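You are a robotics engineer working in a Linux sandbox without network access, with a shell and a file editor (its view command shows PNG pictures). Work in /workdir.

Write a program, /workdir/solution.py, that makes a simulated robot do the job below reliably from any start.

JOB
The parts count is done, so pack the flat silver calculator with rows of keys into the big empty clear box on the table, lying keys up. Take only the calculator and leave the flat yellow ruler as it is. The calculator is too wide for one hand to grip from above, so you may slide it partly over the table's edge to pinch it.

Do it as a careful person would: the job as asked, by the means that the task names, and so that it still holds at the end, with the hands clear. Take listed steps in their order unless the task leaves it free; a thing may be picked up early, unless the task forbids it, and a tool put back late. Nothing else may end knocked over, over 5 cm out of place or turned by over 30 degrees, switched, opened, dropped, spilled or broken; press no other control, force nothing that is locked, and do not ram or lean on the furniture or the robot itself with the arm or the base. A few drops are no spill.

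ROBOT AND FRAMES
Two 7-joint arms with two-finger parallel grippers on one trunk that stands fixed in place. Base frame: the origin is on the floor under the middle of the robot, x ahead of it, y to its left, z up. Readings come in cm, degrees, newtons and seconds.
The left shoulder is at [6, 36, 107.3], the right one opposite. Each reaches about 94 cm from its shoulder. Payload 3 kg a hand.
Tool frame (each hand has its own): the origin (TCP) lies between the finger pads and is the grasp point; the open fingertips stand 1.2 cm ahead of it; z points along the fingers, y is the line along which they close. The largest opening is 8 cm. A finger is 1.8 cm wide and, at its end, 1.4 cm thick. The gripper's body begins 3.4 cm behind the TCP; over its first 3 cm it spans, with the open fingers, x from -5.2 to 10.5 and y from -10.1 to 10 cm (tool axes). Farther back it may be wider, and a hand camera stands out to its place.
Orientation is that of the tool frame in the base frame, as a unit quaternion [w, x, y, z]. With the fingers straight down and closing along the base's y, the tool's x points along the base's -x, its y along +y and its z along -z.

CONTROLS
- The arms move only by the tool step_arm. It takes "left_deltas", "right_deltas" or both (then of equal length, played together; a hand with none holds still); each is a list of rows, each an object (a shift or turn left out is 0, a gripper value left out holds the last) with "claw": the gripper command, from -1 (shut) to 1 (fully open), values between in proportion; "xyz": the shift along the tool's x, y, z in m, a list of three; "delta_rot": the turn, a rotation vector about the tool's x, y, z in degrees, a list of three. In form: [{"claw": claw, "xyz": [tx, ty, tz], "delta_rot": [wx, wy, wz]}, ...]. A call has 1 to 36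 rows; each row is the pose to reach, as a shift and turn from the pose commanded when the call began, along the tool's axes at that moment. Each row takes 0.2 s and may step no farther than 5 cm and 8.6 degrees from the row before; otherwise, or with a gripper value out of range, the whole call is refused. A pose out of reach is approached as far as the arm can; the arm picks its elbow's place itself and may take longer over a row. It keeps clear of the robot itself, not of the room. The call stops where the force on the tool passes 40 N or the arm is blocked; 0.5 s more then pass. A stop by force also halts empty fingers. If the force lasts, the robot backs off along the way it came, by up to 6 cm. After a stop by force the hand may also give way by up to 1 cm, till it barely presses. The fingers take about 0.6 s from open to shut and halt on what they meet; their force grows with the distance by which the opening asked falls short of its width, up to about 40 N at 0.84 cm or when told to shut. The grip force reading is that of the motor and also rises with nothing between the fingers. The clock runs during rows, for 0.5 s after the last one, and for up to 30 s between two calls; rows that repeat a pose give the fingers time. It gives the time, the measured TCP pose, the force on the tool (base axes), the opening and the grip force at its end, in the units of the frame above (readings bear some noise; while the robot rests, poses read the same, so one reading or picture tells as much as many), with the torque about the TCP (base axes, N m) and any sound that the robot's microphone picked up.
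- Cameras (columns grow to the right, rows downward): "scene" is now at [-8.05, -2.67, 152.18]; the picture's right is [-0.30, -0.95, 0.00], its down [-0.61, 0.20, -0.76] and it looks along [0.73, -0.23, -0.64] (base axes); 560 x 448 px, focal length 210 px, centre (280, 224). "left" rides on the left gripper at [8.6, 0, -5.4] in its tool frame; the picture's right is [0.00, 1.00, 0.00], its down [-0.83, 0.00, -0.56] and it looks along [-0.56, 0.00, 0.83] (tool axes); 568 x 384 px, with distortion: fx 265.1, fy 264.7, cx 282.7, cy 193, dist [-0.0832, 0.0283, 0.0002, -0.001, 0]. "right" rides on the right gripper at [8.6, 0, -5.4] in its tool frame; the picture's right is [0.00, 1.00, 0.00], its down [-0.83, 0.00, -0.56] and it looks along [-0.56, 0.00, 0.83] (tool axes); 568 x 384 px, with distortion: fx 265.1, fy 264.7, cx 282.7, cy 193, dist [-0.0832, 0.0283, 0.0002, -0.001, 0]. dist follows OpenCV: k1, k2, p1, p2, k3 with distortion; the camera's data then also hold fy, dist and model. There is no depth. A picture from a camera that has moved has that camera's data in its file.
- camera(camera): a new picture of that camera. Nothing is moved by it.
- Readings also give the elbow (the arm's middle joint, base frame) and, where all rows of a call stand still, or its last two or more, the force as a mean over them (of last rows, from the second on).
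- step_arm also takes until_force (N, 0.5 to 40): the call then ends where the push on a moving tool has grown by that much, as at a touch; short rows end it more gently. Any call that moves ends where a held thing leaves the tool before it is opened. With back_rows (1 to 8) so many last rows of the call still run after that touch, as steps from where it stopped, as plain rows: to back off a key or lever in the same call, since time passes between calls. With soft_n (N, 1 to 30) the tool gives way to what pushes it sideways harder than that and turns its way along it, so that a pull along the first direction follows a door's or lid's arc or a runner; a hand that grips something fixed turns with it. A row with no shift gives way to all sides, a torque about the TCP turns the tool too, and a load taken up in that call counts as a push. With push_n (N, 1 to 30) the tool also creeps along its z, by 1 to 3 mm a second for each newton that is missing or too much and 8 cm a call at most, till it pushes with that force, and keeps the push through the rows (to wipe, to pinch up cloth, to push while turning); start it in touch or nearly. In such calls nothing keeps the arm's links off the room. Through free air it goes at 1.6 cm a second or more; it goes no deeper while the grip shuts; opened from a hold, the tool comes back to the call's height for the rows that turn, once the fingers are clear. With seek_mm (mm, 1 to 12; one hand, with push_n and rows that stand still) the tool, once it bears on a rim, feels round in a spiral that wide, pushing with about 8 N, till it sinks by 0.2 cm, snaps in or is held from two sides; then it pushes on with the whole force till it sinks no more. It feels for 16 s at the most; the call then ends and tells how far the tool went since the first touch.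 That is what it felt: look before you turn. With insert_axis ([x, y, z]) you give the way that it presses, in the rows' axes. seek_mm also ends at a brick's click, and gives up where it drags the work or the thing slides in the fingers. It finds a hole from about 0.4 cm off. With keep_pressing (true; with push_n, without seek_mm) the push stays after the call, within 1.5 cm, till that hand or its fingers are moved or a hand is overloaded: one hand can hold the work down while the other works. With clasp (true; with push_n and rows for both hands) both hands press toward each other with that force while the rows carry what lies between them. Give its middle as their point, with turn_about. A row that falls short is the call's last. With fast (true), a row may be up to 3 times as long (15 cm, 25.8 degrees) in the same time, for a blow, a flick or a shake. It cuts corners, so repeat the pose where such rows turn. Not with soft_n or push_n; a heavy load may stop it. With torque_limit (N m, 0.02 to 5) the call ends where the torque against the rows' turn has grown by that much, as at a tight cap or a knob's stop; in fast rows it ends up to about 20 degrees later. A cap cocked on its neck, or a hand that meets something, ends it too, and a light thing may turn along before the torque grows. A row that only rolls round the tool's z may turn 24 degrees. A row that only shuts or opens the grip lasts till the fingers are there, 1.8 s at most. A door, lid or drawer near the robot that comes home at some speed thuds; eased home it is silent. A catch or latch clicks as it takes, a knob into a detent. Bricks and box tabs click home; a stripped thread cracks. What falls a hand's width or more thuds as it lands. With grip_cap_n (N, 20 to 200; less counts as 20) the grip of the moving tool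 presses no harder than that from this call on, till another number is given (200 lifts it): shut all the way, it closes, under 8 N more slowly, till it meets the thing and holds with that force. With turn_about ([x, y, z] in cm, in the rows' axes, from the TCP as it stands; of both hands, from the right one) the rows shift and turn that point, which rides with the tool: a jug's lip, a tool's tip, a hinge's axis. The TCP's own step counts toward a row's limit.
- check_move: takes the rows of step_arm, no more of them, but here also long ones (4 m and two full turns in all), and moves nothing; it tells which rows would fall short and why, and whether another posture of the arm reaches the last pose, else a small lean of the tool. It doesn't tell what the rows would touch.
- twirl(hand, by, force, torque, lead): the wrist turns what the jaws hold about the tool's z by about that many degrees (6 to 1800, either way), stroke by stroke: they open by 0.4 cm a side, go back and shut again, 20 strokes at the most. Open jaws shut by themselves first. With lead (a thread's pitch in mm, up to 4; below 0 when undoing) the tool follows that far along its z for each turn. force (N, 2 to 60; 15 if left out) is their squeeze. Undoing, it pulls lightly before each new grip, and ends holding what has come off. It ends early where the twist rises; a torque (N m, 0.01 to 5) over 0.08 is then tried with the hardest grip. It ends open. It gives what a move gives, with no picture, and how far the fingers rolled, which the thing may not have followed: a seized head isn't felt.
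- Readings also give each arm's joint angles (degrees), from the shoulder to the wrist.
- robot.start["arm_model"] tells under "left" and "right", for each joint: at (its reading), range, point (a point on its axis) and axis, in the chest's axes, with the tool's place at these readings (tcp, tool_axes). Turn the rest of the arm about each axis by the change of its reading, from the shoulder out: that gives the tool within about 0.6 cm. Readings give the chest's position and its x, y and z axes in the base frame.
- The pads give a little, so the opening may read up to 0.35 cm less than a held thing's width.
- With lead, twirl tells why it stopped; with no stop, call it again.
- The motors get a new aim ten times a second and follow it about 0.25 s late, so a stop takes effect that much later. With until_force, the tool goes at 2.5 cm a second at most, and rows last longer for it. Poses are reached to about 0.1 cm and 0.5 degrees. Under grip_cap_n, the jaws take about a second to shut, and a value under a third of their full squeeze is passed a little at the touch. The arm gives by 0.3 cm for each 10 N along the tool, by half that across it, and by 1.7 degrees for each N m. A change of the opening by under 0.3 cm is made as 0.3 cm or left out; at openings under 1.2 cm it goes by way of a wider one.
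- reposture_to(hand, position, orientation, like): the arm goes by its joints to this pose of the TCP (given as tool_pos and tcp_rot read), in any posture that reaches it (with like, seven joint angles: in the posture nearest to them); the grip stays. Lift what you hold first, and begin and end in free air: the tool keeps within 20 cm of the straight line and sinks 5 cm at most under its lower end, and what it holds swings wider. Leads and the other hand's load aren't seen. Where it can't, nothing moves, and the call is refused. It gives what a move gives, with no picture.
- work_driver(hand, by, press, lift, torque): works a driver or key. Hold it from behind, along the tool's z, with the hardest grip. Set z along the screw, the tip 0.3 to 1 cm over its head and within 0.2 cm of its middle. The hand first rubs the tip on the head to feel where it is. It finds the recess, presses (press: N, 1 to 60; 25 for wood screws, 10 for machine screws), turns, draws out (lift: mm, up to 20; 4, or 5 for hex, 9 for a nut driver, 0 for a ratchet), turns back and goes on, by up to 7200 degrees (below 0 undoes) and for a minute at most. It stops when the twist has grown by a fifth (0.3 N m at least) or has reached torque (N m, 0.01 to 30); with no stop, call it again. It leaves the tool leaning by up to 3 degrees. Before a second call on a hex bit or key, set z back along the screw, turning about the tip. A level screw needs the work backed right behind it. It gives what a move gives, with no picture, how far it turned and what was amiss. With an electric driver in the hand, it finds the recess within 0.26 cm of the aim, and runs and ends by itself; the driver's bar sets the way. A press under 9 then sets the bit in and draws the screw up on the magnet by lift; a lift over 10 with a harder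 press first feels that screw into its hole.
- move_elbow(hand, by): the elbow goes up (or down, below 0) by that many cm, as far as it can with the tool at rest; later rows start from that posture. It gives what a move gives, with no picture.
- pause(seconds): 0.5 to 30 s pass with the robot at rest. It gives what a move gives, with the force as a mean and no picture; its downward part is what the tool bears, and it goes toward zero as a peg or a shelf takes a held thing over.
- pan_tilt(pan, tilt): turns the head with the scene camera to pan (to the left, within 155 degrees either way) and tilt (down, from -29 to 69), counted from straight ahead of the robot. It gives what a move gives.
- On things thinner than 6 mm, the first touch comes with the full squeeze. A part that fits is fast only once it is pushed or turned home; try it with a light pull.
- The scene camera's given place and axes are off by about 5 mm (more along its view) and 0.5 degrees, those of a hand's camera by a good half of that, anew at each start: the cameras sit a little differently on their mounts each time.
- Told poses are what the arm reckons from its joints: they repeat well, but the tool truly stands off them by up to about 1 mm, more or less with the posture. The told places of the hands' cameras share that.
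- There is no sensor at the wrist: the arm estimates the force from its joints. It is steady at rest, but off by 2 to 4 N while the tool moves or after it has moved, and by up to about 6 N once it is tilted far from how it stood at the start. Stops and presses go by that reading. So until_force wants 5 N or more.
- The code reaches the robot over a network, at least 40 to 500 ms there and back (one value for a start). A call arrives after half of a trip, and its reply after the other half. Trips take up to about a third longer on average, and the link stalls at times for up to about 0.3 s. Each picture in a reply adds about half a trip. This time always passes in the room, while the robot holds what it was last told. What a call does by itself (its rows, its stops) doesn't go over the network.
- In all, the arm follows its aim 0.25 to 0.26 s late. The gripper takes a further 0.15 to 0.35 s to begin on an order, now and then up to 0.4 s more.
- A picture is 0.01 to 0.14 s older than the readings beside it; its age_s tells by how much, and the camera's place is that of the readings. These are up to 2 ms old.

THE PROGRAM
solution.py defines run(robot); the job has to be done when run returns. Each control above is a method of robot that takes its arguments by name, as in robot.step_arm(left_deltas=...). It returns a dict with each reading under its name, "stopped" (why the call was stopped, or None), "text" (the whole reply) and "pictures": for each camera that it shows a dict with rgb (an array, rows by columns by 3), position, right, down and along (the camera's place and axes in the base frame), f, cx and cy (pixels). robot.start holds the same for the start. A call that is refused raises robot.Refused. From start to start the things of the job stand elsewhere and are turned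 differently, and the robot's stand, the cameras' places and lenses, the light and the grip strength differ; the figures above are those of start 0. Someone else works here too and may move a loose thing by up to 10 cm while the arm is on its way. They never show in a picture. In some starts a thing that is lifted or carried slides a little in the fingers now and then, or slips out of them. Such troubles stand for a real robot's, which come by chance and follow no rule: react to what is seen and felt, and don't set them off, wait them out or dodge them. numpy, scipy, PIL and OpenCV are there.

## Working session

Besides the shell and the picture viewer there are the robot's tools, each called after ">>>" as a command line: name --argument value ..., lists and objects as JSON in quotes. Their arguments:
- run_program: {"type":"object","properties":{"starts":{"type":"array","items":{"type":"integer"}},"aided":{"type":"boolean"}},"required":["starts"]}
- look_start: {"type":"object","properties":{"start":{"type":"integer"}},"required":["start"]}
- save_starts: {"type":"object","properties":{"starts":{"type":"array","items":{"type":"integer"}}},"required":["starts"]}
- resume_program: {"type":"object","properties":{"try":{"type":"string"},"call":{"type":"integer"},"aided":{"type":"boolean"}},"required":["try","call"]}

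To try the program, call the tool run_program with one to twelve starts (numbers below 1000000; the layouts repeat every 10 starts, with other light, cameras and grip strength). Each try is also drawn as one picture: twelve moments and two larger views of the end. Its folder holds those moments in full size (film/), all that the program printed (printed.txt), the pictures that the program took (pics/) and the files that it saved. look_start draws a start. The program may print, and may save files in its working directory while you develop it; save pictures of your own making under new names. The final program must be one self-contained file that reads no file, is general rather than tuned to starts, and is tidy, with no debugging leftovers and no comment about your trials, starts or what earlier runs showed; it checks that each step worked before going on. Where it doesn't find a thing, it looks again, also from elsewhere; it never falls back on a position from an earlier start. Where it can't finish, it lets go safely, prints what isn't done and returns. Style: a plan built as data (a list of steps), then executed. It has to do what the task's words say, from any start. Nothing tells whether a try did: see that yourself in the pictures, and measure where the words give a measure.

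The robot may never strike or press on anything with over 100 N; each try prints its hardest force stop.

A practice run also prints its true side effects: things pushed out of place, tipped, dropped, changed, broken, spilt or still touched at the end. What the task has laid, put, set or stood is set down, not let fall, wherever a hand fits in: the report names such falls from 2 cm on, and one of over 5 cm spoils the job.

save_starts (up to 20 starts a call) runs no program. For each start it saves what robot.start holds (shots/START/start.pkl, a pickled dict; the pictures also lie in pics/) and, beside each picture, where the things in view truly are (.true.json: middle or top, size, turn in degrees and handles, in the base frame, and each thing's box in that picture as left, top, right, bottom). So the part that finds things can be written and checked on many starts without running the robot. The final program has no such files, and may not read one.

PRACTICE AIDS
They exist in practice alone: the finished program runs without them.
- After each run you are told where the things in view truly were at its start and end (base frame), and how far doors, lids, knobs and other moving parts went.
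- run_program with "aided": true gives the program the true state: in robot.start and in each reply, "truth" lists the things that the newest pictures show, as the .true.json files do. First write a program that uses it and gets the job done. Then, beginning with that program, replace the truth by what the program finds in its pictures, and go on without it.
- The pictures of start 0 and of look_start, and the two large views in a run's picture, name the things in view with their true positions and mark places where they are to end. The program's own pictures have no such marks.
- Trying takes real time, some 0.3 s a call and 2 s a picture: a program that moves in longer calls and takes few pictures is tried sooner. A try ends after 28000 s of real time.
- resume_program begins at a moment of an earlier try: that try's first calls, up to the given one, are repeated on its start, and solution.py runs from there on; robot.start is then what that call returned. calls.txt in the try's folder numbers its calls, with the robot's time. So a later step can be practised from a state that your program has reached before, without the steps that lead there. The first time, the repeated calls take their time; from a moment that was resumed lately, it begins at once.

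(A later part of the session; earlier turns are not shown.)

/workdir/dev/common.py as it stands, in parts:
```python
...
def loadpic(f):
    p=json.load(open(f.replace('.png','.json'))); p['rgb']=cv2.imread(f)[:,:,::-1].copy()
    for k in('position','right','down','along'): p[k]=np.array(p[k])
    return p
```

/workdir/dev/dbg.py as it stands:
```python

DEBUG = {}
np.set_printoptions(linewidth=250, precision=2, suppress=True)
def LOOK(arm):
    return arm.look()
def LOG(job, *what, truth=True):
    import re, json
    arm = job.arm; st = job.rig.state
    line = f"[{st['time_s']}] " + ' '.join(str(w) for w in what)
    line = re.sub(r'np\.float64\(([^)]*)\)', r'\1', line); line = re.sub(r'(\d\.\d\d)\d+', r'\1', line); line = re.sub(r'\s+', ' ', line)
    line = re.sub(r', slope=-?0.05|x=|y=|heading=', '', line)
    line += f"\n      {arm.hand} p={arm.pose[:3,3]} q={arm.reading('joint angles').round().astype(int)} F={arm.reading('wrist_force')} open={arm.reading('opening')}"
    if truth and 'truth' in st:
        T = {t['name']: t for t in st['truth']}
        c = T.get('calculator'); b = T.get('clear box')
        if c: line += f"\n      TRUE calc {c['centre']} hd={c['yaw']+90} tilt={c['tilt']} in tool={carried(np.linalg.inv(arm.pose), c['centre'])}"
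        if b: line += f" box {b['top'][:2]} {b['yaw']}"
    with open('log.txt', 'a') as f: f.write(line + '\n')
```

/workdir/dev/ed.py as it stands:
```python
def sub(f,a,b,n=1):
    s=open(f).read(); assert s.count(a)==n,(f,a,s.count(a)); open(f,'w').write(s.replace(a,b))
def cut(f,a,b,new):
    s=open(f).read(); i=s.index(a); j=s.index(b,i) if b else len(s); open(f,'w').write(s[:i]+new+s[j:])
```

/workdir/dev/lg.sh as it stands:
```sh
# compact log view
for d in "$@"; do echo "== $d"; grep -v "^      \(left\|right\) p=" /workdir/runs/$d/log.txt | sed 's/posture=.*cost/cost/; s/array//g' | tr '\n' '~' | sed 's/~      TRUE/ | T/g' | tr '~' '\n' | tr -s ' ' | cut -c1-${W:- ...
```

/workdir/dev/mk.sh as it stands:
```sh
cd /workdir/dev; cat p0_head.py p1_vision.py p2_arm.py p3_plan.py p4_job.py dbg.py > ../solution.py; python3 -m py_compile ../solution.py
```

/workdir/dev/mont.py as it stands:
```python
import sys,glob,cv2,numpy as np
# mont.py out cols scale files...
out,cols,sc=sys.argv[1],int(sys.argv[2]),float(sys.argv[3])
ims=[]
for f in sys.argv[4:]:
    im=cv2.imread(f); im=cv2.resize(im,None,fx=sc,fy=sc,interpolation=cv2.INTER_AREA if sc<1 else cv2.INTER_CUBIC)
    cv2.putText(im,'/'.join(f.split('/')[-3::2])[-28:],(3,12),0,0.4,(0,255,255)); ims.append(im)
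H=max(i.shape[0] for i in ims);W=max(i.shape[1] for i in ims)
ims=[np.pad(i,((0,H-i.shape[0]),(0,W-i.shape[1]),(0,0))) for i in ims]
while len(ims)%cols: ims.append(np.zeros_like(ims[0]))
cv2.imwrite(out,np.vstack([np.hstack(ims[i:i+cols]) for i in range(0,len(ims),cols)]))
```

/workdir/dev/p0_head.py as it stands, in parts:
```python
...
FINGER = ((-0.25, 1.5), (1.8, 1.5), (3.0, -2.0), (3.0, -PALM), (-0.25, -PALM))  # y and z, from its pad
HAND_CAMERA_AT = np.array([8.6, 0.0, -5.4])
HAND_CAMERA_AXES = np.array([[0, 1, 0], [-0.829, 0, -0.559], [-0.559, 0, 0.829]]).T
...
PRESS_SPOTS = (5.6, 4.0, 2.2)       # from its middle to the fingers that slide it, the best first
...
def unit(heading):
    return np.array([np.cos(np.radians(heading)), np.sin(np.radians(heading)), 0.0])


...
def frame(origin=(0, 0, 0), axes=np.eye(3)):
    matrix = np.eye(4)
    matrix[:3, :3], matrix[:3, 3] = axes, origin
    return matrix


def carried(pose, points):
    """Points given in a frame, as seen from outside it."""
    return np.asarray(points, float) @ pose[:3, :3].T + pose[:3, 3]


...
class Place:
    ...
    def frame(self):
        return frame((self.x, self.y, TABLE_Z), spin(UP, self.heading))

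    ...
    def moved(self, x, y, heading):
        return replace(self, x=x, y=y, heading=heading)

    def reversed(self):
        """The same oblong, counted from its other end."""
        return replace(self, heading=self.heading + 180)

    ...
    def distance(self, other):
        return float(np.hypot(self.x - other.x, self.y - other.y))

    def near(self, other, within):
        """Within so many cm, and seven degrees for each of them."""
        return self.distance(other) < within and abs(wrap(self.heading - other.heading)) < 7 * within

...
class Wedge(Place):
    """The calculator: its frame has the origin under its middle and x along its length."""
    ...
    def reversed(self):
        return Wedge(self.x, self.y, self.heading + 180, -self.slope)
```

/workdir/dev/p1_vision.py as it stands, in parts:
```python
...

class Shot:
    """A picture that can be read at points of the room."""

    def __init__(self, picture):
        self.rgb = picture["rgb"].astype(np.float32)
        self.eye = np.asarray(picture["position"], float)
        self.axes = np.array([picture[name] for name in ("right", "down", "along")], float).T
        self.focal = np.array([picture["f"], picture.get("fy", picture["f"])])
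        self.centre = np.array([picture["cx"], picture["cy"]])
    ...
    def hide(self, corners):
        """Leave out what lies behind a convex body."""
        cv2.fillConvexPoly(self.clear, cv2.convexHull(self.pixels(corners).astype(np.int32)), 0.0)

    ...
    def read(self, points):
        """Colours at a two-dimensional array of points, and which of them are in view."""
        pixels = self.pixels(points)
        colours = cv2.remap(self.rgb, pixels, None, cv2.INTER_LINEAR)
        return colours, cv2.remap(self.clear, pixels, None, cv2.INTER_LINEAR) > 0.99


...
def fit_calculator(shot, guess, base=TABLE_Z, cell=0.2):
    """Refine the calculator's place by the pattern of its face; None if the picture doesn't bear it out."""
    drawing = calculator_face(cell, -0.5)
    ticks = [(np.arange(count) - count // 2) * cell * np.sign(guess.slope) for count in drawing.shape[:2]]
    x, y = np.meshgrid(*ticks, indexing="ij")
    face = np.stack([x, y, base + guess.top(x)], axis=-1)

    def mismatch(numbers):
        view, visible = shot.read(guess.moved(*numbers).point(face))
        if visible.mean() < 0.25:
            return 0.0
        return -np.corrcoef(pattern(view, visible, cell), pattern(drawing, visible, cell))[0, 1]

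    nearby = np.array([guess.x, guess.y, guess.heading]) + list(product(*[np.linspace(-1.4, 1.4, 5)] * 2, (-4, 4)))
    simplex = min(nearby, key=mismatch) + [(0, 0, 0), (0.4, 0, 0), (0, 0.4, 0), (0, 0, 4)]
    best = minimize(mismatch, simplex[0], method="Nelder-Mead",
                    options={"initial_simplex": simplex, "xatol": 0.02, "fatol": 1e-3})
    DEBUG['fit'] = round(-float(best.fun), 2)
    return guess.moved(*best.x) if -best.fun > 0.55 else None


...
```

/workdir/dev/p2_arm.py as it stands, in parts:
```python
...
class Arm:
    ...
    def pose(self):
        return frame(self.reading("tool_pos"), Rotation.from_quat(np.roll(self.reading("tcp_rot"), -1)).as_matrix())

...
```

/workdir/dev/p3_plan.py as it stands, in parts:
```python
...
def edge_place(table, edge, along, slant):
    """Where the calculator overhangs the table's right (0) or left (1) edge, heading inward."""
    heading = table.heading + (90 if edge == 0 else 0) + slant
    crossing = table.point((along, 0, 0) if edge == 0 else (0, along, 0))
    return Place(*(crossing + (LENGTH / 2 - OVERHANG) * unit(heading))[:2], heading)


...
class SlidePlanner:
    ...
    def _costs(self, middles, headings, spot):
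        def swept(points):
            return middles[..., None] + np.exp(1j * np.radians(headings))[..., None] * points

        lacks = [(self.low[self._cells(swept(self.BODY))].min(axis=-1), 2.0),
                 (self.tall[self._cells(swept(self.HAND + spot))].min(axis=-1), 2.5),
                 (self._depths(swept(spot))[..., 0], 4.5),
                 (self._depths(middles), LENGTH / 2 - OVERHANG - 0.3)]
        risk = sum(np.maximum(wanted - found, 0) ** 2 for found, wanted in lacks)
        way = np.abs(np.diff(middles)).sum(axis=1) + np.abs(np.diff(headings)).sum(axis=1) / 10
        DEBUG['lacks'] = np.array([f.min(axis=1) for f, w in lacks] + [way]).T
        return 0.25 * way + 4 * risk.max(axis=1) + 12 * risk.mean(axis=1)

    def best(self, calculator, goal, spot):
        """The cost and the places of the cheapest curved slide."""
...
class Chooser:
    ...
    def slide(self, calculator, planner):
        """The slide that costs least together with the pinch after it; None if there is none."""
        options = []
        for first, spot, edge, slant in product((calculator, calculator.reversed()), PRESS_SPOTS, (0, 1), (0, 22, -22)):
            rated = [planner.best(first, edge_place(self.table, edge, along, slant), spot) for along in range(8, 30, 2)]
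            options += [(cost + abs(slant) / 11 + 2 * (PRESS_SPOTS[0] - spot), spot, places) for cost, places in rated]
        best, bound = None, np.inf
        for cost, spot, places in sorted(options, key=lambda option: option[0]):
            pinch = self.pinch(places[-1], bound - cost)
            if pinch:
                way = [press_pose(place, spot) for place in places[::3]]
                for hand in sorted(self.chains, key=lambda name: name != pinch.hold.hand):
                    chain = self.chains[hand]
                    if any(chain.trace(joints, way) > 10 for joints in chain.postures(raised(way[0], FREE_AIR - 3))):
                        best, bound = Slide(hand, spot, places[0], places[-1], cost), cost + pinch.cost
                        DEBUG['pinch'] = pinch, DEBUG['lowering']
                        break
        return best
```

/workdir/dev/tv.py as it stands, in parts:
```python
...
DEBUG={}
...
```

>>> run_program --starts '[40,41,42,45]' --aided true

```text
start 40: the program ran to its end; ended at 110 s after 55 calls; force stops 0; side effects: none; picture: runs/016_start40/film.png
truly, at the start (base frame, cm): calculator middle [69.9, -4.1, 76.0], turned 57.0 degrees; clear box top [85.8, -11.7, 75.4], turned 45.0 degrees; ruler middle [115.5, 27.1, 75.1], turned -52.0 degrees; hand brush middle [76.0, 18.0, 78.9], turned 45.0 degrees; big clear box middle [85.8, -11.7, 77.7], turned 45.0 degrees
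truly, at the end (base frame, cm): calculator middle [75.9, 0.7, 76.0], turned 58.0 degrees; clear box top [85.8, -11.7, 75.4], turned 45.0 degrees; ruler middle [115.5, 27.1, 75.1], turned -52.0 degrees; hand brush middle [76.0, 18.0, 78.9], turned 45.0 degrees; big clear box middle [85.8, -11.7, 77.7], turned 45.0 degrees; kitchen scale tare button middle [97.1, 0.3, 76.9], slid to -0.0 (shut 0.0, open 0.2); kitchen scale middle [99.3, 10.2, 75.9], turned -45.0 degrees; finished cord lock middle [97.1, -28.1, 76.0], turned -63.0 degrees; finished cord lock middle [94.5, -30.8, 76.0], turned 143.0 degrees
truly, parts that move: kitchen scale tare button slides from 0 (shut) to 2 (open) mm: -0 at the start, -0 to -0 on the way, -0 at the end; cord lock button slides from 0 (shut) to 4 (open) mm: -0 at the start, -0 to -0 on the way, -0 at the end
Could not put two fingertips on the calculator: the calculator is not where it was expected.
Could not put two fingertips on the calculator: the calculator is not where it was expected.
Could not put two fingertips on the calculator: the calculator is not where it was expected.
Could not put two fingertips on the calculator: the calculator is not where it was expected.
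Could not put two fingertips on the calculator: the calculator is not where it was expected.
Could not put two fingertips on the calculator: the calculator is not where it was expected.
Not done: the calculator is not packed into the box.

start 41: the program ran to its end; ended at 85 s after 42 calls; force stops 0; side effects: none; picture: runs/016_start41/film.png
truly, at the start (base frame, cm): calculator middle [59.0, 4.7, 76.0], turned 175.0 degrees; clear box top [80.8, -8.0, 75.4], turned 88.0 degrees; ruler middle [112.3, 44.6, 75.1], turned 128.0 degrees; hand brush middle [74.8, 23.9, 78.9], turned 45.0 degrees; big clear box middle [80.8, -8.0, 77.7], turned 88.0 degrees; finished cord lock middle [86.1, -33.8, 76.0], turned 114.0 degrees; finished cord lock middle [87.5, -30.8, 76.0], turned 143.0 degrees; cord lock button middle [87.9, -30.1, 76.0], slid to -0.0 (shut 0.0, open 0.4); cord lock button middle [89.3, -28.5, 76.0], slid to -0.0 (shut 0.0, open 0.4); finished cord lock middle [90.0, -28.1, 76.0], turned -63.0 degrees; cord lock button middle [88.1, -35.7, 76.0], slid to -0.0 (shut 0.0, open 0.4); finished cord lock middle [87.9, -36.5, 76.0], turned 171.0 degrees; finished cord lock middle [89.6, -32.7, 76.0], turned 120.0 degrees; finished cord lock middle [92.0, -29.9, 76.0], turned 131.0 degrees
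truly, at the end (base frame, cm): calculator middle [80.9, -3.4, 76.4], turned 178.0 degrees; clear box top [80.7, -7.8, 75.4], turned 88.0 degrees; ruler middle [112.3, 44.6, 75.1], turned 128.0 degrees; big clear box middle [80.7, -7.8, 77.7], turned 88.0 degrees; cord lock button middle [89.3, -28.5, 76.0], slid to -0.0 (shut 0.0, open 0.4); cord lock button middle [87.9, -30.1, 76.0], slid to -0.0 (shut 0.0, open 0.4); finished cord lock middle [87.5, -30.8, 76.0], turned 143.0 degrees; finished cord lock middle [90.0, -28.1, 76.0], turned -63.0 degrees; kitchen scale tare button middle [95.9, 6.1, 76.9], slid to -0.0 (shut 0.0, open 0.2); hand brush middle [74.8, 23.9, 78.9], turned 45.0 degrees; finished cord lock middle [86.1, -33.8, 76.0], turned 114.0 degrees; cord lock button middle [86.9, -33.5, 76.0], slid to -0.0 (shut 0.0, open 0.4); finished cord lock middle [92.0, -29.9, 76.0], turned 131.0 degrees; finished cord lock middle [94.0, -27.4, 76.0], turned 57.0 degrees; cord lock button middle [92.6, -29.4, 76.0], slid to -0.0 (shut 0.0, open 0.4); finished cord lock middle [89.6, -32.7, 76.0], turned 120.0 degrees
truly, parts that move: cord lock button slides from 0 (shut) to 4 (open) mm: -0 at the start, -0 to -0 on the way, -0 at the end; kitchen scale tare button slides from 0 (shut) to 2 (open) mm: -0 at the start, -0 to -0 on the way, -0 at the end
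The calculator lies keys up in the box.

start 42: the program ran to its end; ended at 132 s after 56 calls; force stops 0; side effects: none; picture: runs/016_start42/film.png
truly, at the start (base frame, cm): calculator middle [49.6, 9.2, 76.0], turned 51.0 degrees; clear box top [72.1, -3.6, 75.4], turned 76.0 degrees; ruler middle [118.3, 37.5, 75.1], turned 159.0 degrees; big clear box middle [72.1, -3.6, 77.7], turned 76.0 degrees; hand brush middle [63.4, 28.5, 78.9], turned 45.0 degrees; finished cord lock middle [83.9, -27.2, 76.0], turned 143.0 degrees; finished cord lock middle [82.6, -30.3, 76.0], turned 114.0 degrees; cord lock button middle [84.4, -26.6, 76.0], slid to -0.0 (shut 0.0, open 0.4); cord lock button middle [83.3, -30.0, 76.0], slid to -0.0 (shut 0.0, open 0.4); cord lock button middle [85.8, -24.9, 76.0], slid to -0.0 (shut 0.0, open 0.4); finished cord lock middle [86.5, -24.6, 76.0], turned -63.0 degrees; finished cord lock middle [86.1, -29.1, 76.0], turned 120.0 degrees; cord lock button middle [84.5, -32.2, 76.0], slid to -0.0 (shut 0.0, open 0.4); finished cord lock middle [84.4, -33.0, 76.0], turned 171.0 degrees; finished cord lock middle [88.4, -26.4, 76.0], turned 131.0 degrees; red plate middle [88.4, -29.5, 76.1], turned -45.0 degrees
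truly, at the end (base frame, cm): calculator middle [73.3, 0.8, 76.4], turned 166.0 degrees; clear box top [72.1, -3.5, 75.4], turned 76.0 degrees; ruler middle [118.3, 37.5, 75.1], turned 159.0 degrees; big clear box middle [72.1, -3.5, 77.7], turned 76.0 degrees; hand brush middle [63.4, 28.5, 78.9], turned 45.0 degrees; kitchen scale tare button middle [84.6, 10.8, 76.9], slid to -0.0 (shut 0.0, open 0.2)
truly, parts that move: cord lock button slides from 0 (shut) to 4 (open) mm: -0 at the start, -0 to -0 on the way, -0 at the end; kitchen scale tare button slides from 0 (shut) to 2 (open) mm: -0 at the start, -0 to -0 on the way, -0 at the end
Could not slide the calculator partly over the edge: the calculator is not where it was expected.
The calculator lies keys up in the box.

start 45: the program ran to its end; ended at 91 s after 42 calls; force stops 0; side effects: none; picture: runs/016_start45/film.png
truly, at the start (base frame, cm): calculator middle [61.0, -1.4, 76.0], turned -126.0 degrees; clear box top [80.0, -13.5, 75.4], turned 51.0 degrees; ruler middle [111.4, 33.1, 75.1], turned -29.0 degrees; hand brush middle [74.8, 17.2, 78.9], turned 45.0 degrees
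truly, at the end (base frame, cm): calculator middle [83.3, -9.7, 76.4], turned -39.0 degrees; clear box top [80.4, -13.1, 75.4], turned 51.0 degrees; ruler middle [111.4, 33.1, 75.1], turned -29.0 degrees; big clear box middle [80.4, -13.1, 77.7], turned 51.0 degrees; cord lock button middle [87.9, -30.1, 76.0], slid to -0.0 (shut 0.0, open 0.4); finished cord lock middle [87.5, -30.8, 76.0], turned 143.0 degrees; cord lock button middle [89.3, -28.5, 76.0], slid to -0.0 (shut 0.0, open 0.4); finished cord lock middle [90.0, -28.1, 76.0], turned -63.0 degrees; finished cord lock middle [86.1, -33.8, 76.0], turned 114.0 degrees; cord lock button middle [86.9, -33.5, 76.0], slid to -0.0 (shut 0.0, open 0.4); finished cord lock middle [89.6, -32.7, 76.0], turned 120.0 degrees; cord lock button middle [90.3, -32.3, 76.0], slid to -0.0 (shut 0.0, open 0.4); finished cord lock middle [92.0, -29.9, 76.0], turned 131.0 degrees; hand brush middle [74.8, 17.2, 78.9], turned 45.0 degrees; cord lock button middle [92.6, -29.4, 76.0], slid to -0.0 (shut 0.0, open 0.4); finished cord lock middle [94.0, -27.4, 76.0], turned 57.0 degrees
truly, parts that move: kitchen scale tare button slides from 0 (shut) to 2 (open) mm: -0 at the start, -0 to -0 on the way, -0 at the end; cord lock button slides from 0 (shut) to 4 (open) mm: -0 at the start, -0 to -0 on the way, -0 at the end
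The calculator lies keys up in the box.
```

```bash
cd /workdir; W=200 sh dev/lg.sh 016_start40 | head -16; W=200 sh dev/lg.sh 016_start41 016_start42 016_start45 | grep "see\|touch\|method\|==" ; ls runs/016_start40/pics | grep png | tr '\n' ' '
```

```text
== 016_start40
[5.8] survey Wedge(70.12, -3.68, 146.98) Place(85.90, -11.24, 44.70) Place(50.16, 7.36, -45.11) 0.78 0.91 0.92 (41, 86, 128) (([102, 116]), ([116, 116])) | T calc [69.9, -4.1, 76.0] hd=147.0 tilt=0 in
[5.8] method Slide(hand='right', spot=2.2, first=Wedge(70.12, -3.68, 146.98), last=Wedge(65.31, -4.37, 66.88), cost=11.40) Hold(hand='right', roll=1, skew=0, box_44.70) (12.73, 29.15)
[5.8] slide [ 0.9 2.3 4.5 2.46 12.87]
[15.8] see Wedge(70.08, -3.99, 146.49) Wedge(70.12, -3.68, 146.98) 0.73 | T calc [69.9, -4.1, 76.0] hd=147.0 tilt=0 in tool=[ 2.08 0.45 10.97] box [85.8, -11.7] 45.0
[19.8] touch True 0.19
[19.8] see None Wedge(70.08, -3.99, 146.49) 0.1 | T calc [75.7, 0.7, 76.0] hd=147.0 tilt=0 in tool=[ 4.34 -7. 2.11] box [85.8, -11.7] 45.0
[19.8] TROUBLE put two fingertips on the calculator the calculator is not where it was expected | T calc [75.7, 0.7, 76.0] hd=147.0 tilt=0 in tool=[ 4.34 -7. 2.11] box [85.8, -11.7] 45.0
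[23.6] survey Wedge(75.88, 1.02, 147.45) Place(85.89, -11.21, 44.70) Place(50.16, 7.36, -45.11) 0.75 0.88 0.91 (41, 86, 128) (([102, 116]), ([116, 116])) | T calc [75.7, 0.7, 76.0] hd=147.0 tilt=0 in 
[23.6] method Slide(hand='right', spot=2.2, first=Wedge(75.88, 1.02, 147.45), last=Wedge(66.72, -5.79, 66.88), cost=24.47) Hold(hand='right', roll=1, skew=0, box_44.70) (12.73, 29.13)
[23.6] slide [ 0.25 1.8 4.5 2.46 20.47]
[32.9] see Wedge(75.90, 0.77, 146.43) Wedge(75.88, 1.02, 147.45) 0.74 | T calc [75.7, 0.7, 76.0] hd=147.0 tilt=0 in tool=[ 2.13 0.49 11.01] box [85.8, -11.7] 45.0
[37.0] touch True 0.05
[37.0] see None Wedge(75.90, 0.77, 146.43) 0.51 | T calc [75.8, 0.7, 76.0] hd=147.0 tilt=0 in tool=[2.16 0.15 1.98] box [85.8, -11.7] 45.0
[37.0] TROUBLE put two fingertips on the calculator the calculator is not where it was expected | T calc [75.8, 0.7, 76.0] hd=147.0 tilt=0 in tool=[2.16 0.15 1.98] box [85.8, -11.7] 45.0
[41.6] survey Wedge(75.99, 1.11, 147.44) Place(85.91, -11.19, 44.74) Place(50.16, 7.36, -45.11) 0.75 0.88 0.91 (41, 86, 128) (([102, 116]), ([116, 116])) | T calc [75.8, 0.7, 76.0] hd=147.0 tilt=0 in 
== 016_start41
[6.6] method Slide(hand='right', spot=2.2, first=Wedge(58.88, 4.79, 444.99), last=Wedge(55.04, -1.73, 427.11), cost=4.34) Hold(hand='right', roll=1, skew=0, box_88.23) (12.70, 22.32)
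[20.1] see Wedge(59.08, 4.91, 444.56) Wedge(58.88, 4.79, 444.99) 0.96 | T calc [59.0, 4.7, 76.0] hd=265.0 tilt=0 in tool=[ 2.26 -0.07 10.74] box [80.8, -8.0] 88.0
[24.6] touch True 0.04
[24.6] see Wedge(59.09, 4.95, 444.98) Wedge(59.08, 4.91, 444.56) 0.91 | T calc [59.0, 4.7, 76.0] hd=265.0 tilt=0 in tool=[2.52 0.04 1.71] box [80.8, -8.0] 88.0
[32.3] see Wedge(54.99, -2.05, 427.53) Wedge(55.04, -1.73, 427.11) 0.96 | T calc [54.8, -2.2, 76.0] hd=248.0 tilt=0 in tool=[ 0.56 0.18 22.69] box [80.8, -8.0] 88.0
[38.0] see Wedge(55.10, -2.17, 428.03) Wedge(54.99, -2.05, 427.53) 0.94 | T calc [54.8, -2.2, 76.0] hd=248.0 tilt=0 in tool=[ 0.09 -11.87 12.08] box [80.8, -8.0] 88.0
== 016_start42
[5.8] method Slide(hand='right', spot=2.2, first=Wedge(49.34, 9.35, 321.97), last=Wedge(52.63, 0.42, 427.31), cost=25.57) Hold(hand='right', roll=1, skew=0, box_76.52) (12.30, 19.18)
[24.2] see Wedge(49.69, 9.20, 321.88) Wedge(49.34, 9.35, 321.97) 0.94 | T calc [49.6, 9.2, 76.0] hd=141.0 tilt=0 in tool=[ 1.88 0.05 10.67] box [72.1, -3.6] 76.0
[29.3] touch True 0.03
[29.3] see Wedge(49.73, 9.24, 322.31) Wedge(49.69, 9.20, 321.88) 0.84 | T calc [49.7, 9.3, 76.0] hd=141.0 tilt=0 in tool=[2.27 0.08 1.71] box [72.1, -3.6] 76.0
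[44.2] see Wedge(51.63, -0.39, 413.18) Wedge(52.63, 0.42, 427.31) 0.96 | T calc [51.6, -0.5, 76.0] hd=233.0 tilt=0 in tool=[ 1.19 0.57 22.69] box [72.1, -3.6] 76.0
[48.1] method Slide(hand='right', spot=2.2, first=Wedge(51.31, -0.40, 413.62), last=Wedge(54.05, -0.98, 427.31), cost=22.93) Hold(hand='right', roll=1, skew=0, box_76.47) (12.30, 20.99)
[61.2] see Wedge(51.52, -0.32, 413.37) Wedge(51.31, -0.40, 413.62) 0.95 | T calc [51.6, -0.5, 76.0] hd=233.0 tilt=0 in tool=[ 2.22 -0.3 10.8 ] box [72.1, -3.6] 76.0
[66.2] touch True 0.04
[66.2] see Wedge(51.69, -0.32, 414.52) Wedge(51.52, -0.32, 413.37) 0.87 | T calc [51.6, -0.5, 76.0] hd=233.0 tilt=0 in tool=[ 2.31 -0.16 1.72] box [72.1, -3.6] 76.0
[74.4] see Wedge(53.89, -1.08, 426.65) Wedge(54.05, -0.98, 427.31) 0.96 | T calc [53.9, -1.2, 76.0] hd=246.0 tilt=0 in tool=[ 0.25 0.04 22.73] box [72.1, -3.6] 76.0
[81.0] see Wedge(53.80, -1.29, 426.46) Wedge(53.89, -1.08, 426.65) 0.95 | T calc [53.9, -1.2, 76.0] hd=246.0 tilt=0 in tool=[ 0.01 -11.97 12.21] box [72.1, -3.6] 76.0
== 016_start45
[5.9] method Slide(hand='right', spot=2.2, first=Wedge(60.75, -1.33, 323.20), last=Wedge(62.74, -9.45, 404.73), cost=38.97) Hold(hand='right', roll=1, skew=0, box_50.98) (12.20, 17.51)
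[19.6] see Wedge(61.22, -1.48, 322.60) Wedge(60.75, -1.33, 323.20) 0.92 | T calc [61.0, -1.4, 76.0] hd=-36.0 tilt=0 in tool=[ 1.88 0.06 11.05] box [80.0, -13.5] 51.0
[24.3] touch True 0.08
[24.3] see Wedge(61.18, -1.40, 323.26) Wedge(61.22, -1.48, 322.60) 0.89 | T calc [61.0, -1.4, 76.0] hd=-36.0 tilt=0 in tool=[ 2.45 -0.13 2. ] box [80.0, -13.5] 51.0
[35.2] see Wedge(62.46, -9.03, 398.76) Wedge(62.74, -9.45, 404.73) 0.87 | T calc [62.4, -9.4, 76.0] hd=38.0 tilt=0 in tool=[ 0.22 0.33 22.89] box [80.0, -13.5] 51.0
[41.5] see Wedge(62.96, -9.35, 398.00) Wedge(62.46, -9.03, 398.76) 0.9 | T calc [62.4, -9.4, 76.0] hd=38.0 tilt=0 in tool=[ -1.51 -11.96 11.87] box [80.0, -13.5] 51.0
000_left.png 000_right.png 000_scene.png 004_right.png 008_right.png 012_right.png 015_right.png 019_right.png 023_right.png 026_right.png 030_right.png 034_right.png 037_right.png 041_right.png 045_right.png 048_right.png 052_right.png 056_right.png 059_right.png 063_right.png 067_right.png 
```

```bash
cd /workdir/runs/016_start40/pics; python3 ../../../dev/mont.py /workdir/dev/m.png 2 1.0 012_right.png 015_right.png 019_right.png 023_right.png
```

```text
(no output)
```

View /workdir/dev/m.png

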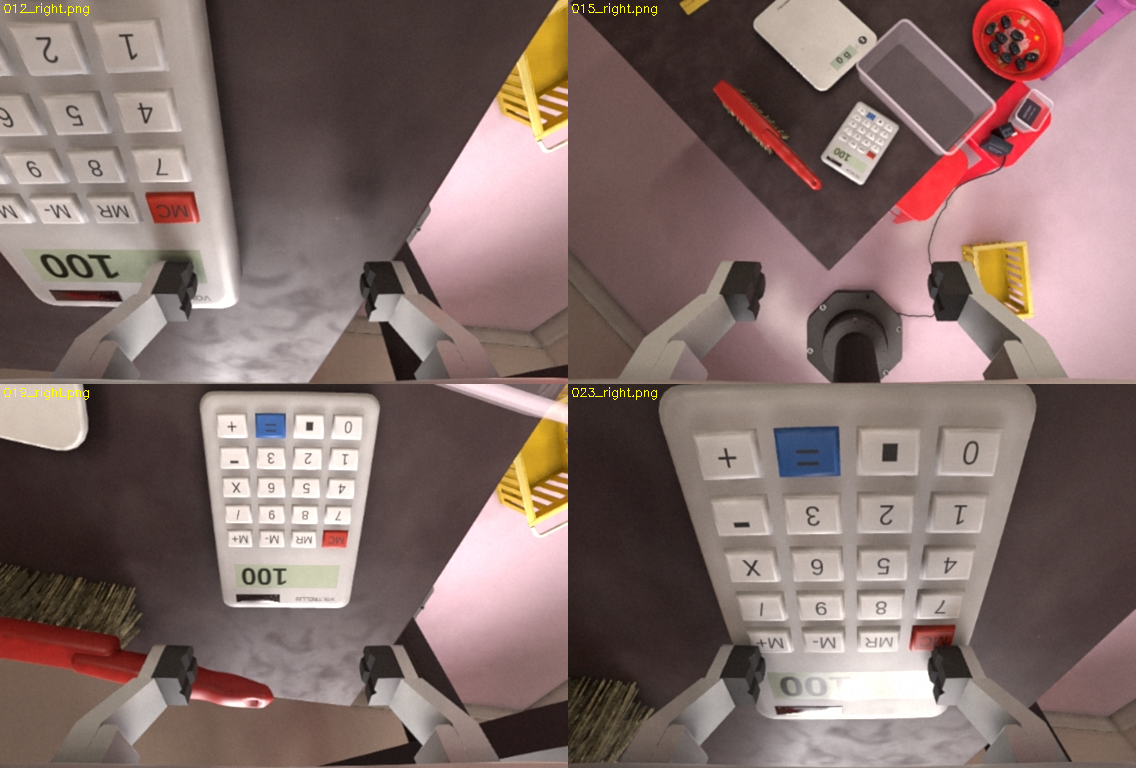

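```bash
cd /workdir/dev; cat > ds.py <<'E'
from tv import *
np.set_printoptions(linewidth=200,precision=2,suppress=True)
def records(run):
    txt=open(run+'/log.txt').read(); out=[]
    fs=sorted(f for f in glob.glob(run+'/pics/*.png') if '/000_' not in f)
    blocks=[b for b in re.split(r'\n(?=\[)',txt) if b.split()[1] in ('survey','see','pinched','lifted','hover','floor','opened','low','end','stood')]
    for b,f in zip(blocks,fs):
        m=re.search(r'TRUE calc \[([^\]]*)\] hd=([-\d.]+)',b); o=float(re.search(r'open=([-\d.]+)',b).group(1))
        if not m: continue
        c=np.array(m.group(1).split(','),float); out.append((b.split()[1],f,Wedge(c[0],c[1],float(m.group(2))),c[2],o))
    return out
def shot_of(f,opening):
    sh=Shot(loadpic(f)); axes=sh.axes@HAND_CAMERA_AXES.T; pose=frame(sh.eye-axes@HAND_CAMERA_AT,axes)
    for sign in (1,-1): sh.hide(carried(pose,[(x,sign*(opening/2+y),z) for x in (-1.3,1.3) for y,z in FINGER]))
    sh.pose=pose
    return sh
E
cat > tq.py <<'E'
from ds import *
import tv
R=[r for run in sorted(glob.glob('../runs/01[126]_*')) for r in records(run) if r[0] in ('see','end')]
def mk(soft,glare):
    def pattern(image, visible, cell):
        image = np.log(cv2.morphologyEx(image, cv2.MORPH_CLOSE, np.ones((3, 3), np.uint8)) + 20)
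        image -= 0.5 * image.mean(axis=2, keepdims=True)
        weight = visible.astype(np.float32)
        fine, coarse = (cv2.GaussianBlur(image * weight[..., None], (0, 0), size / cell)[visible]
                        / cv2.GaussianBlur(weight, (0, 0), size / cell)[visible, None] for size in (0.2, 1.2))
        return np.arcsinh((fine - coarse).ravel()/soft)
    return pattern
def ev(a):
    soft,glare=a; tv.pattern=mk(soft,glare); rng=np.random.default_rng(0); T=[];F=[];E=[]
    for tag,f,c,z,o in R:
        sh=shot_of(f,o); base=75+0.4*(tag=='end')
        if np.linalg.norm(carried(np.linalg.inv(sh.pose),(c.x,c.y,76))[1])>4 and sh.pose[2,3]<80: continue
        if glare: sh.clear[sh.rgb.min(axis=2)>glare]=0
        r=fit_calculator(sh,c.moved(c.x+.5,c.y-.5,c.heading+2),base); T.append(DEBUG['fit'])
        if r: E.append((r.distance(c),abs(r.heading-c.heading)))
        d=rng.uniform(4.5,10)*unit(rng.uniform(0,360)); g=c.moved(c.x+d[0],c.y+d[1],c.heading)
        r=fit_calculator(sh,g,base); F.append(DEBUG['fit'] if r is None or r.near(g,2) else 0)
    E=np.array(E)
    return a,len(T),np.sort(T)[:6],np.median(T),np.sort(F)[-5:],E.mean(0),E.max(0)
from multiprocessing import Pool
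for o in Pool(2).map(ev,[(10,0),(0.1,0),(0.03,0),(0.01,0),(0.03,235),(10,235)]): print(*o)
E
time OMP_NUM_THREADS=1 python3 tq.py
```

```text
(10, 0) 99 [0.5  0.5  0.51 0.51 0.52 0.73] 0.9 [0.32 0.32 0.33 0.36 0.37] [0.29 0.63] [0.69 1.98]
(0.1, 0) 99 [0.42 0.42 0.43 0.43 0.44 0.67] 0.86 [0.29 0.3  0.35 0.39 0.45] [0.29 0.6 ] [0.69 2.  ]
(0.03, 0) 99 [0.39 0.4  0.4  0.41 0.41 0.64] 0.81 [0.27 0.29 0.35 0.39 0.47] [0.29 0.54] [0.68 2.02]
(0.01, 0) 99 [0.39 0.4  0.41 0.41 0.41 0.6 ] 0.79 [0.31 0.31 0.32 0.38 0.42] [0.29 0.56] [0.68 2.33]
(0.03, 235) 99 [0.43 0.45 0.46 0.47 0.47 0.65] 0.83 [0.27 0.29 0.35 0.39 0.47] [0.29 0.52] [0.68 2.02]
(10, 235) 99 [0.55 0.57 0.59 0.59 0.59 0.73] 0.91 [0.32 0.32 0.33 0.36 0.37] [0.28 0.64] [0.69 3.31]
real	1m37.680s
user	3m9.496s
sys	0m2.242s
```

```bash
cd /workdir/dev && python3 - <<'E'
from ed import *
sub('p1_vision.py',"        if visible.mean() < 0.25:","        visible &= view.min(axis=2) < GLARE\n        if visible.mean() < 0.25:")
sub('p1_vision.py',"if -best.fun > 0.55 else None","if -best.fun > 0.46 else None")
sub('p1_vision.py',"class Shot:","GLARE = 238  # brighter than this in every colour, a spot tells nothing\n\n\nclass Shot:")
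cut('p3_plan.py','        for first, spot, edge, slant in product(','        best, bound = None, np.inf','''        for first, edge, along, slant in product((calculator, calculator.reversed()), (0, 1), range(8, 30, 2), (0, 22, -22)):
            rated = [(spot, *planner.best(first, edge_place(self.table, edge, along, slant), spot)) for spot in PRESS_SPOTS]
            spot, cost, places = min(rated, key=lambda option: option[1])
            options.append((cost + abs(slant) / 11, spot, places))
''')
sub('p3_plan.py',"return 0.25 * way + 4 * risk.max(axis=1) + 12 * risk.mean(axis=1)","return 0.25 * way + 4 * risk.max(axis=1) + 12 * risk.mean(axis=1) + 2 * (PRESS_SPOTS[0] - spot)")
E
sh mk.sh
```

```text
(no output)
```

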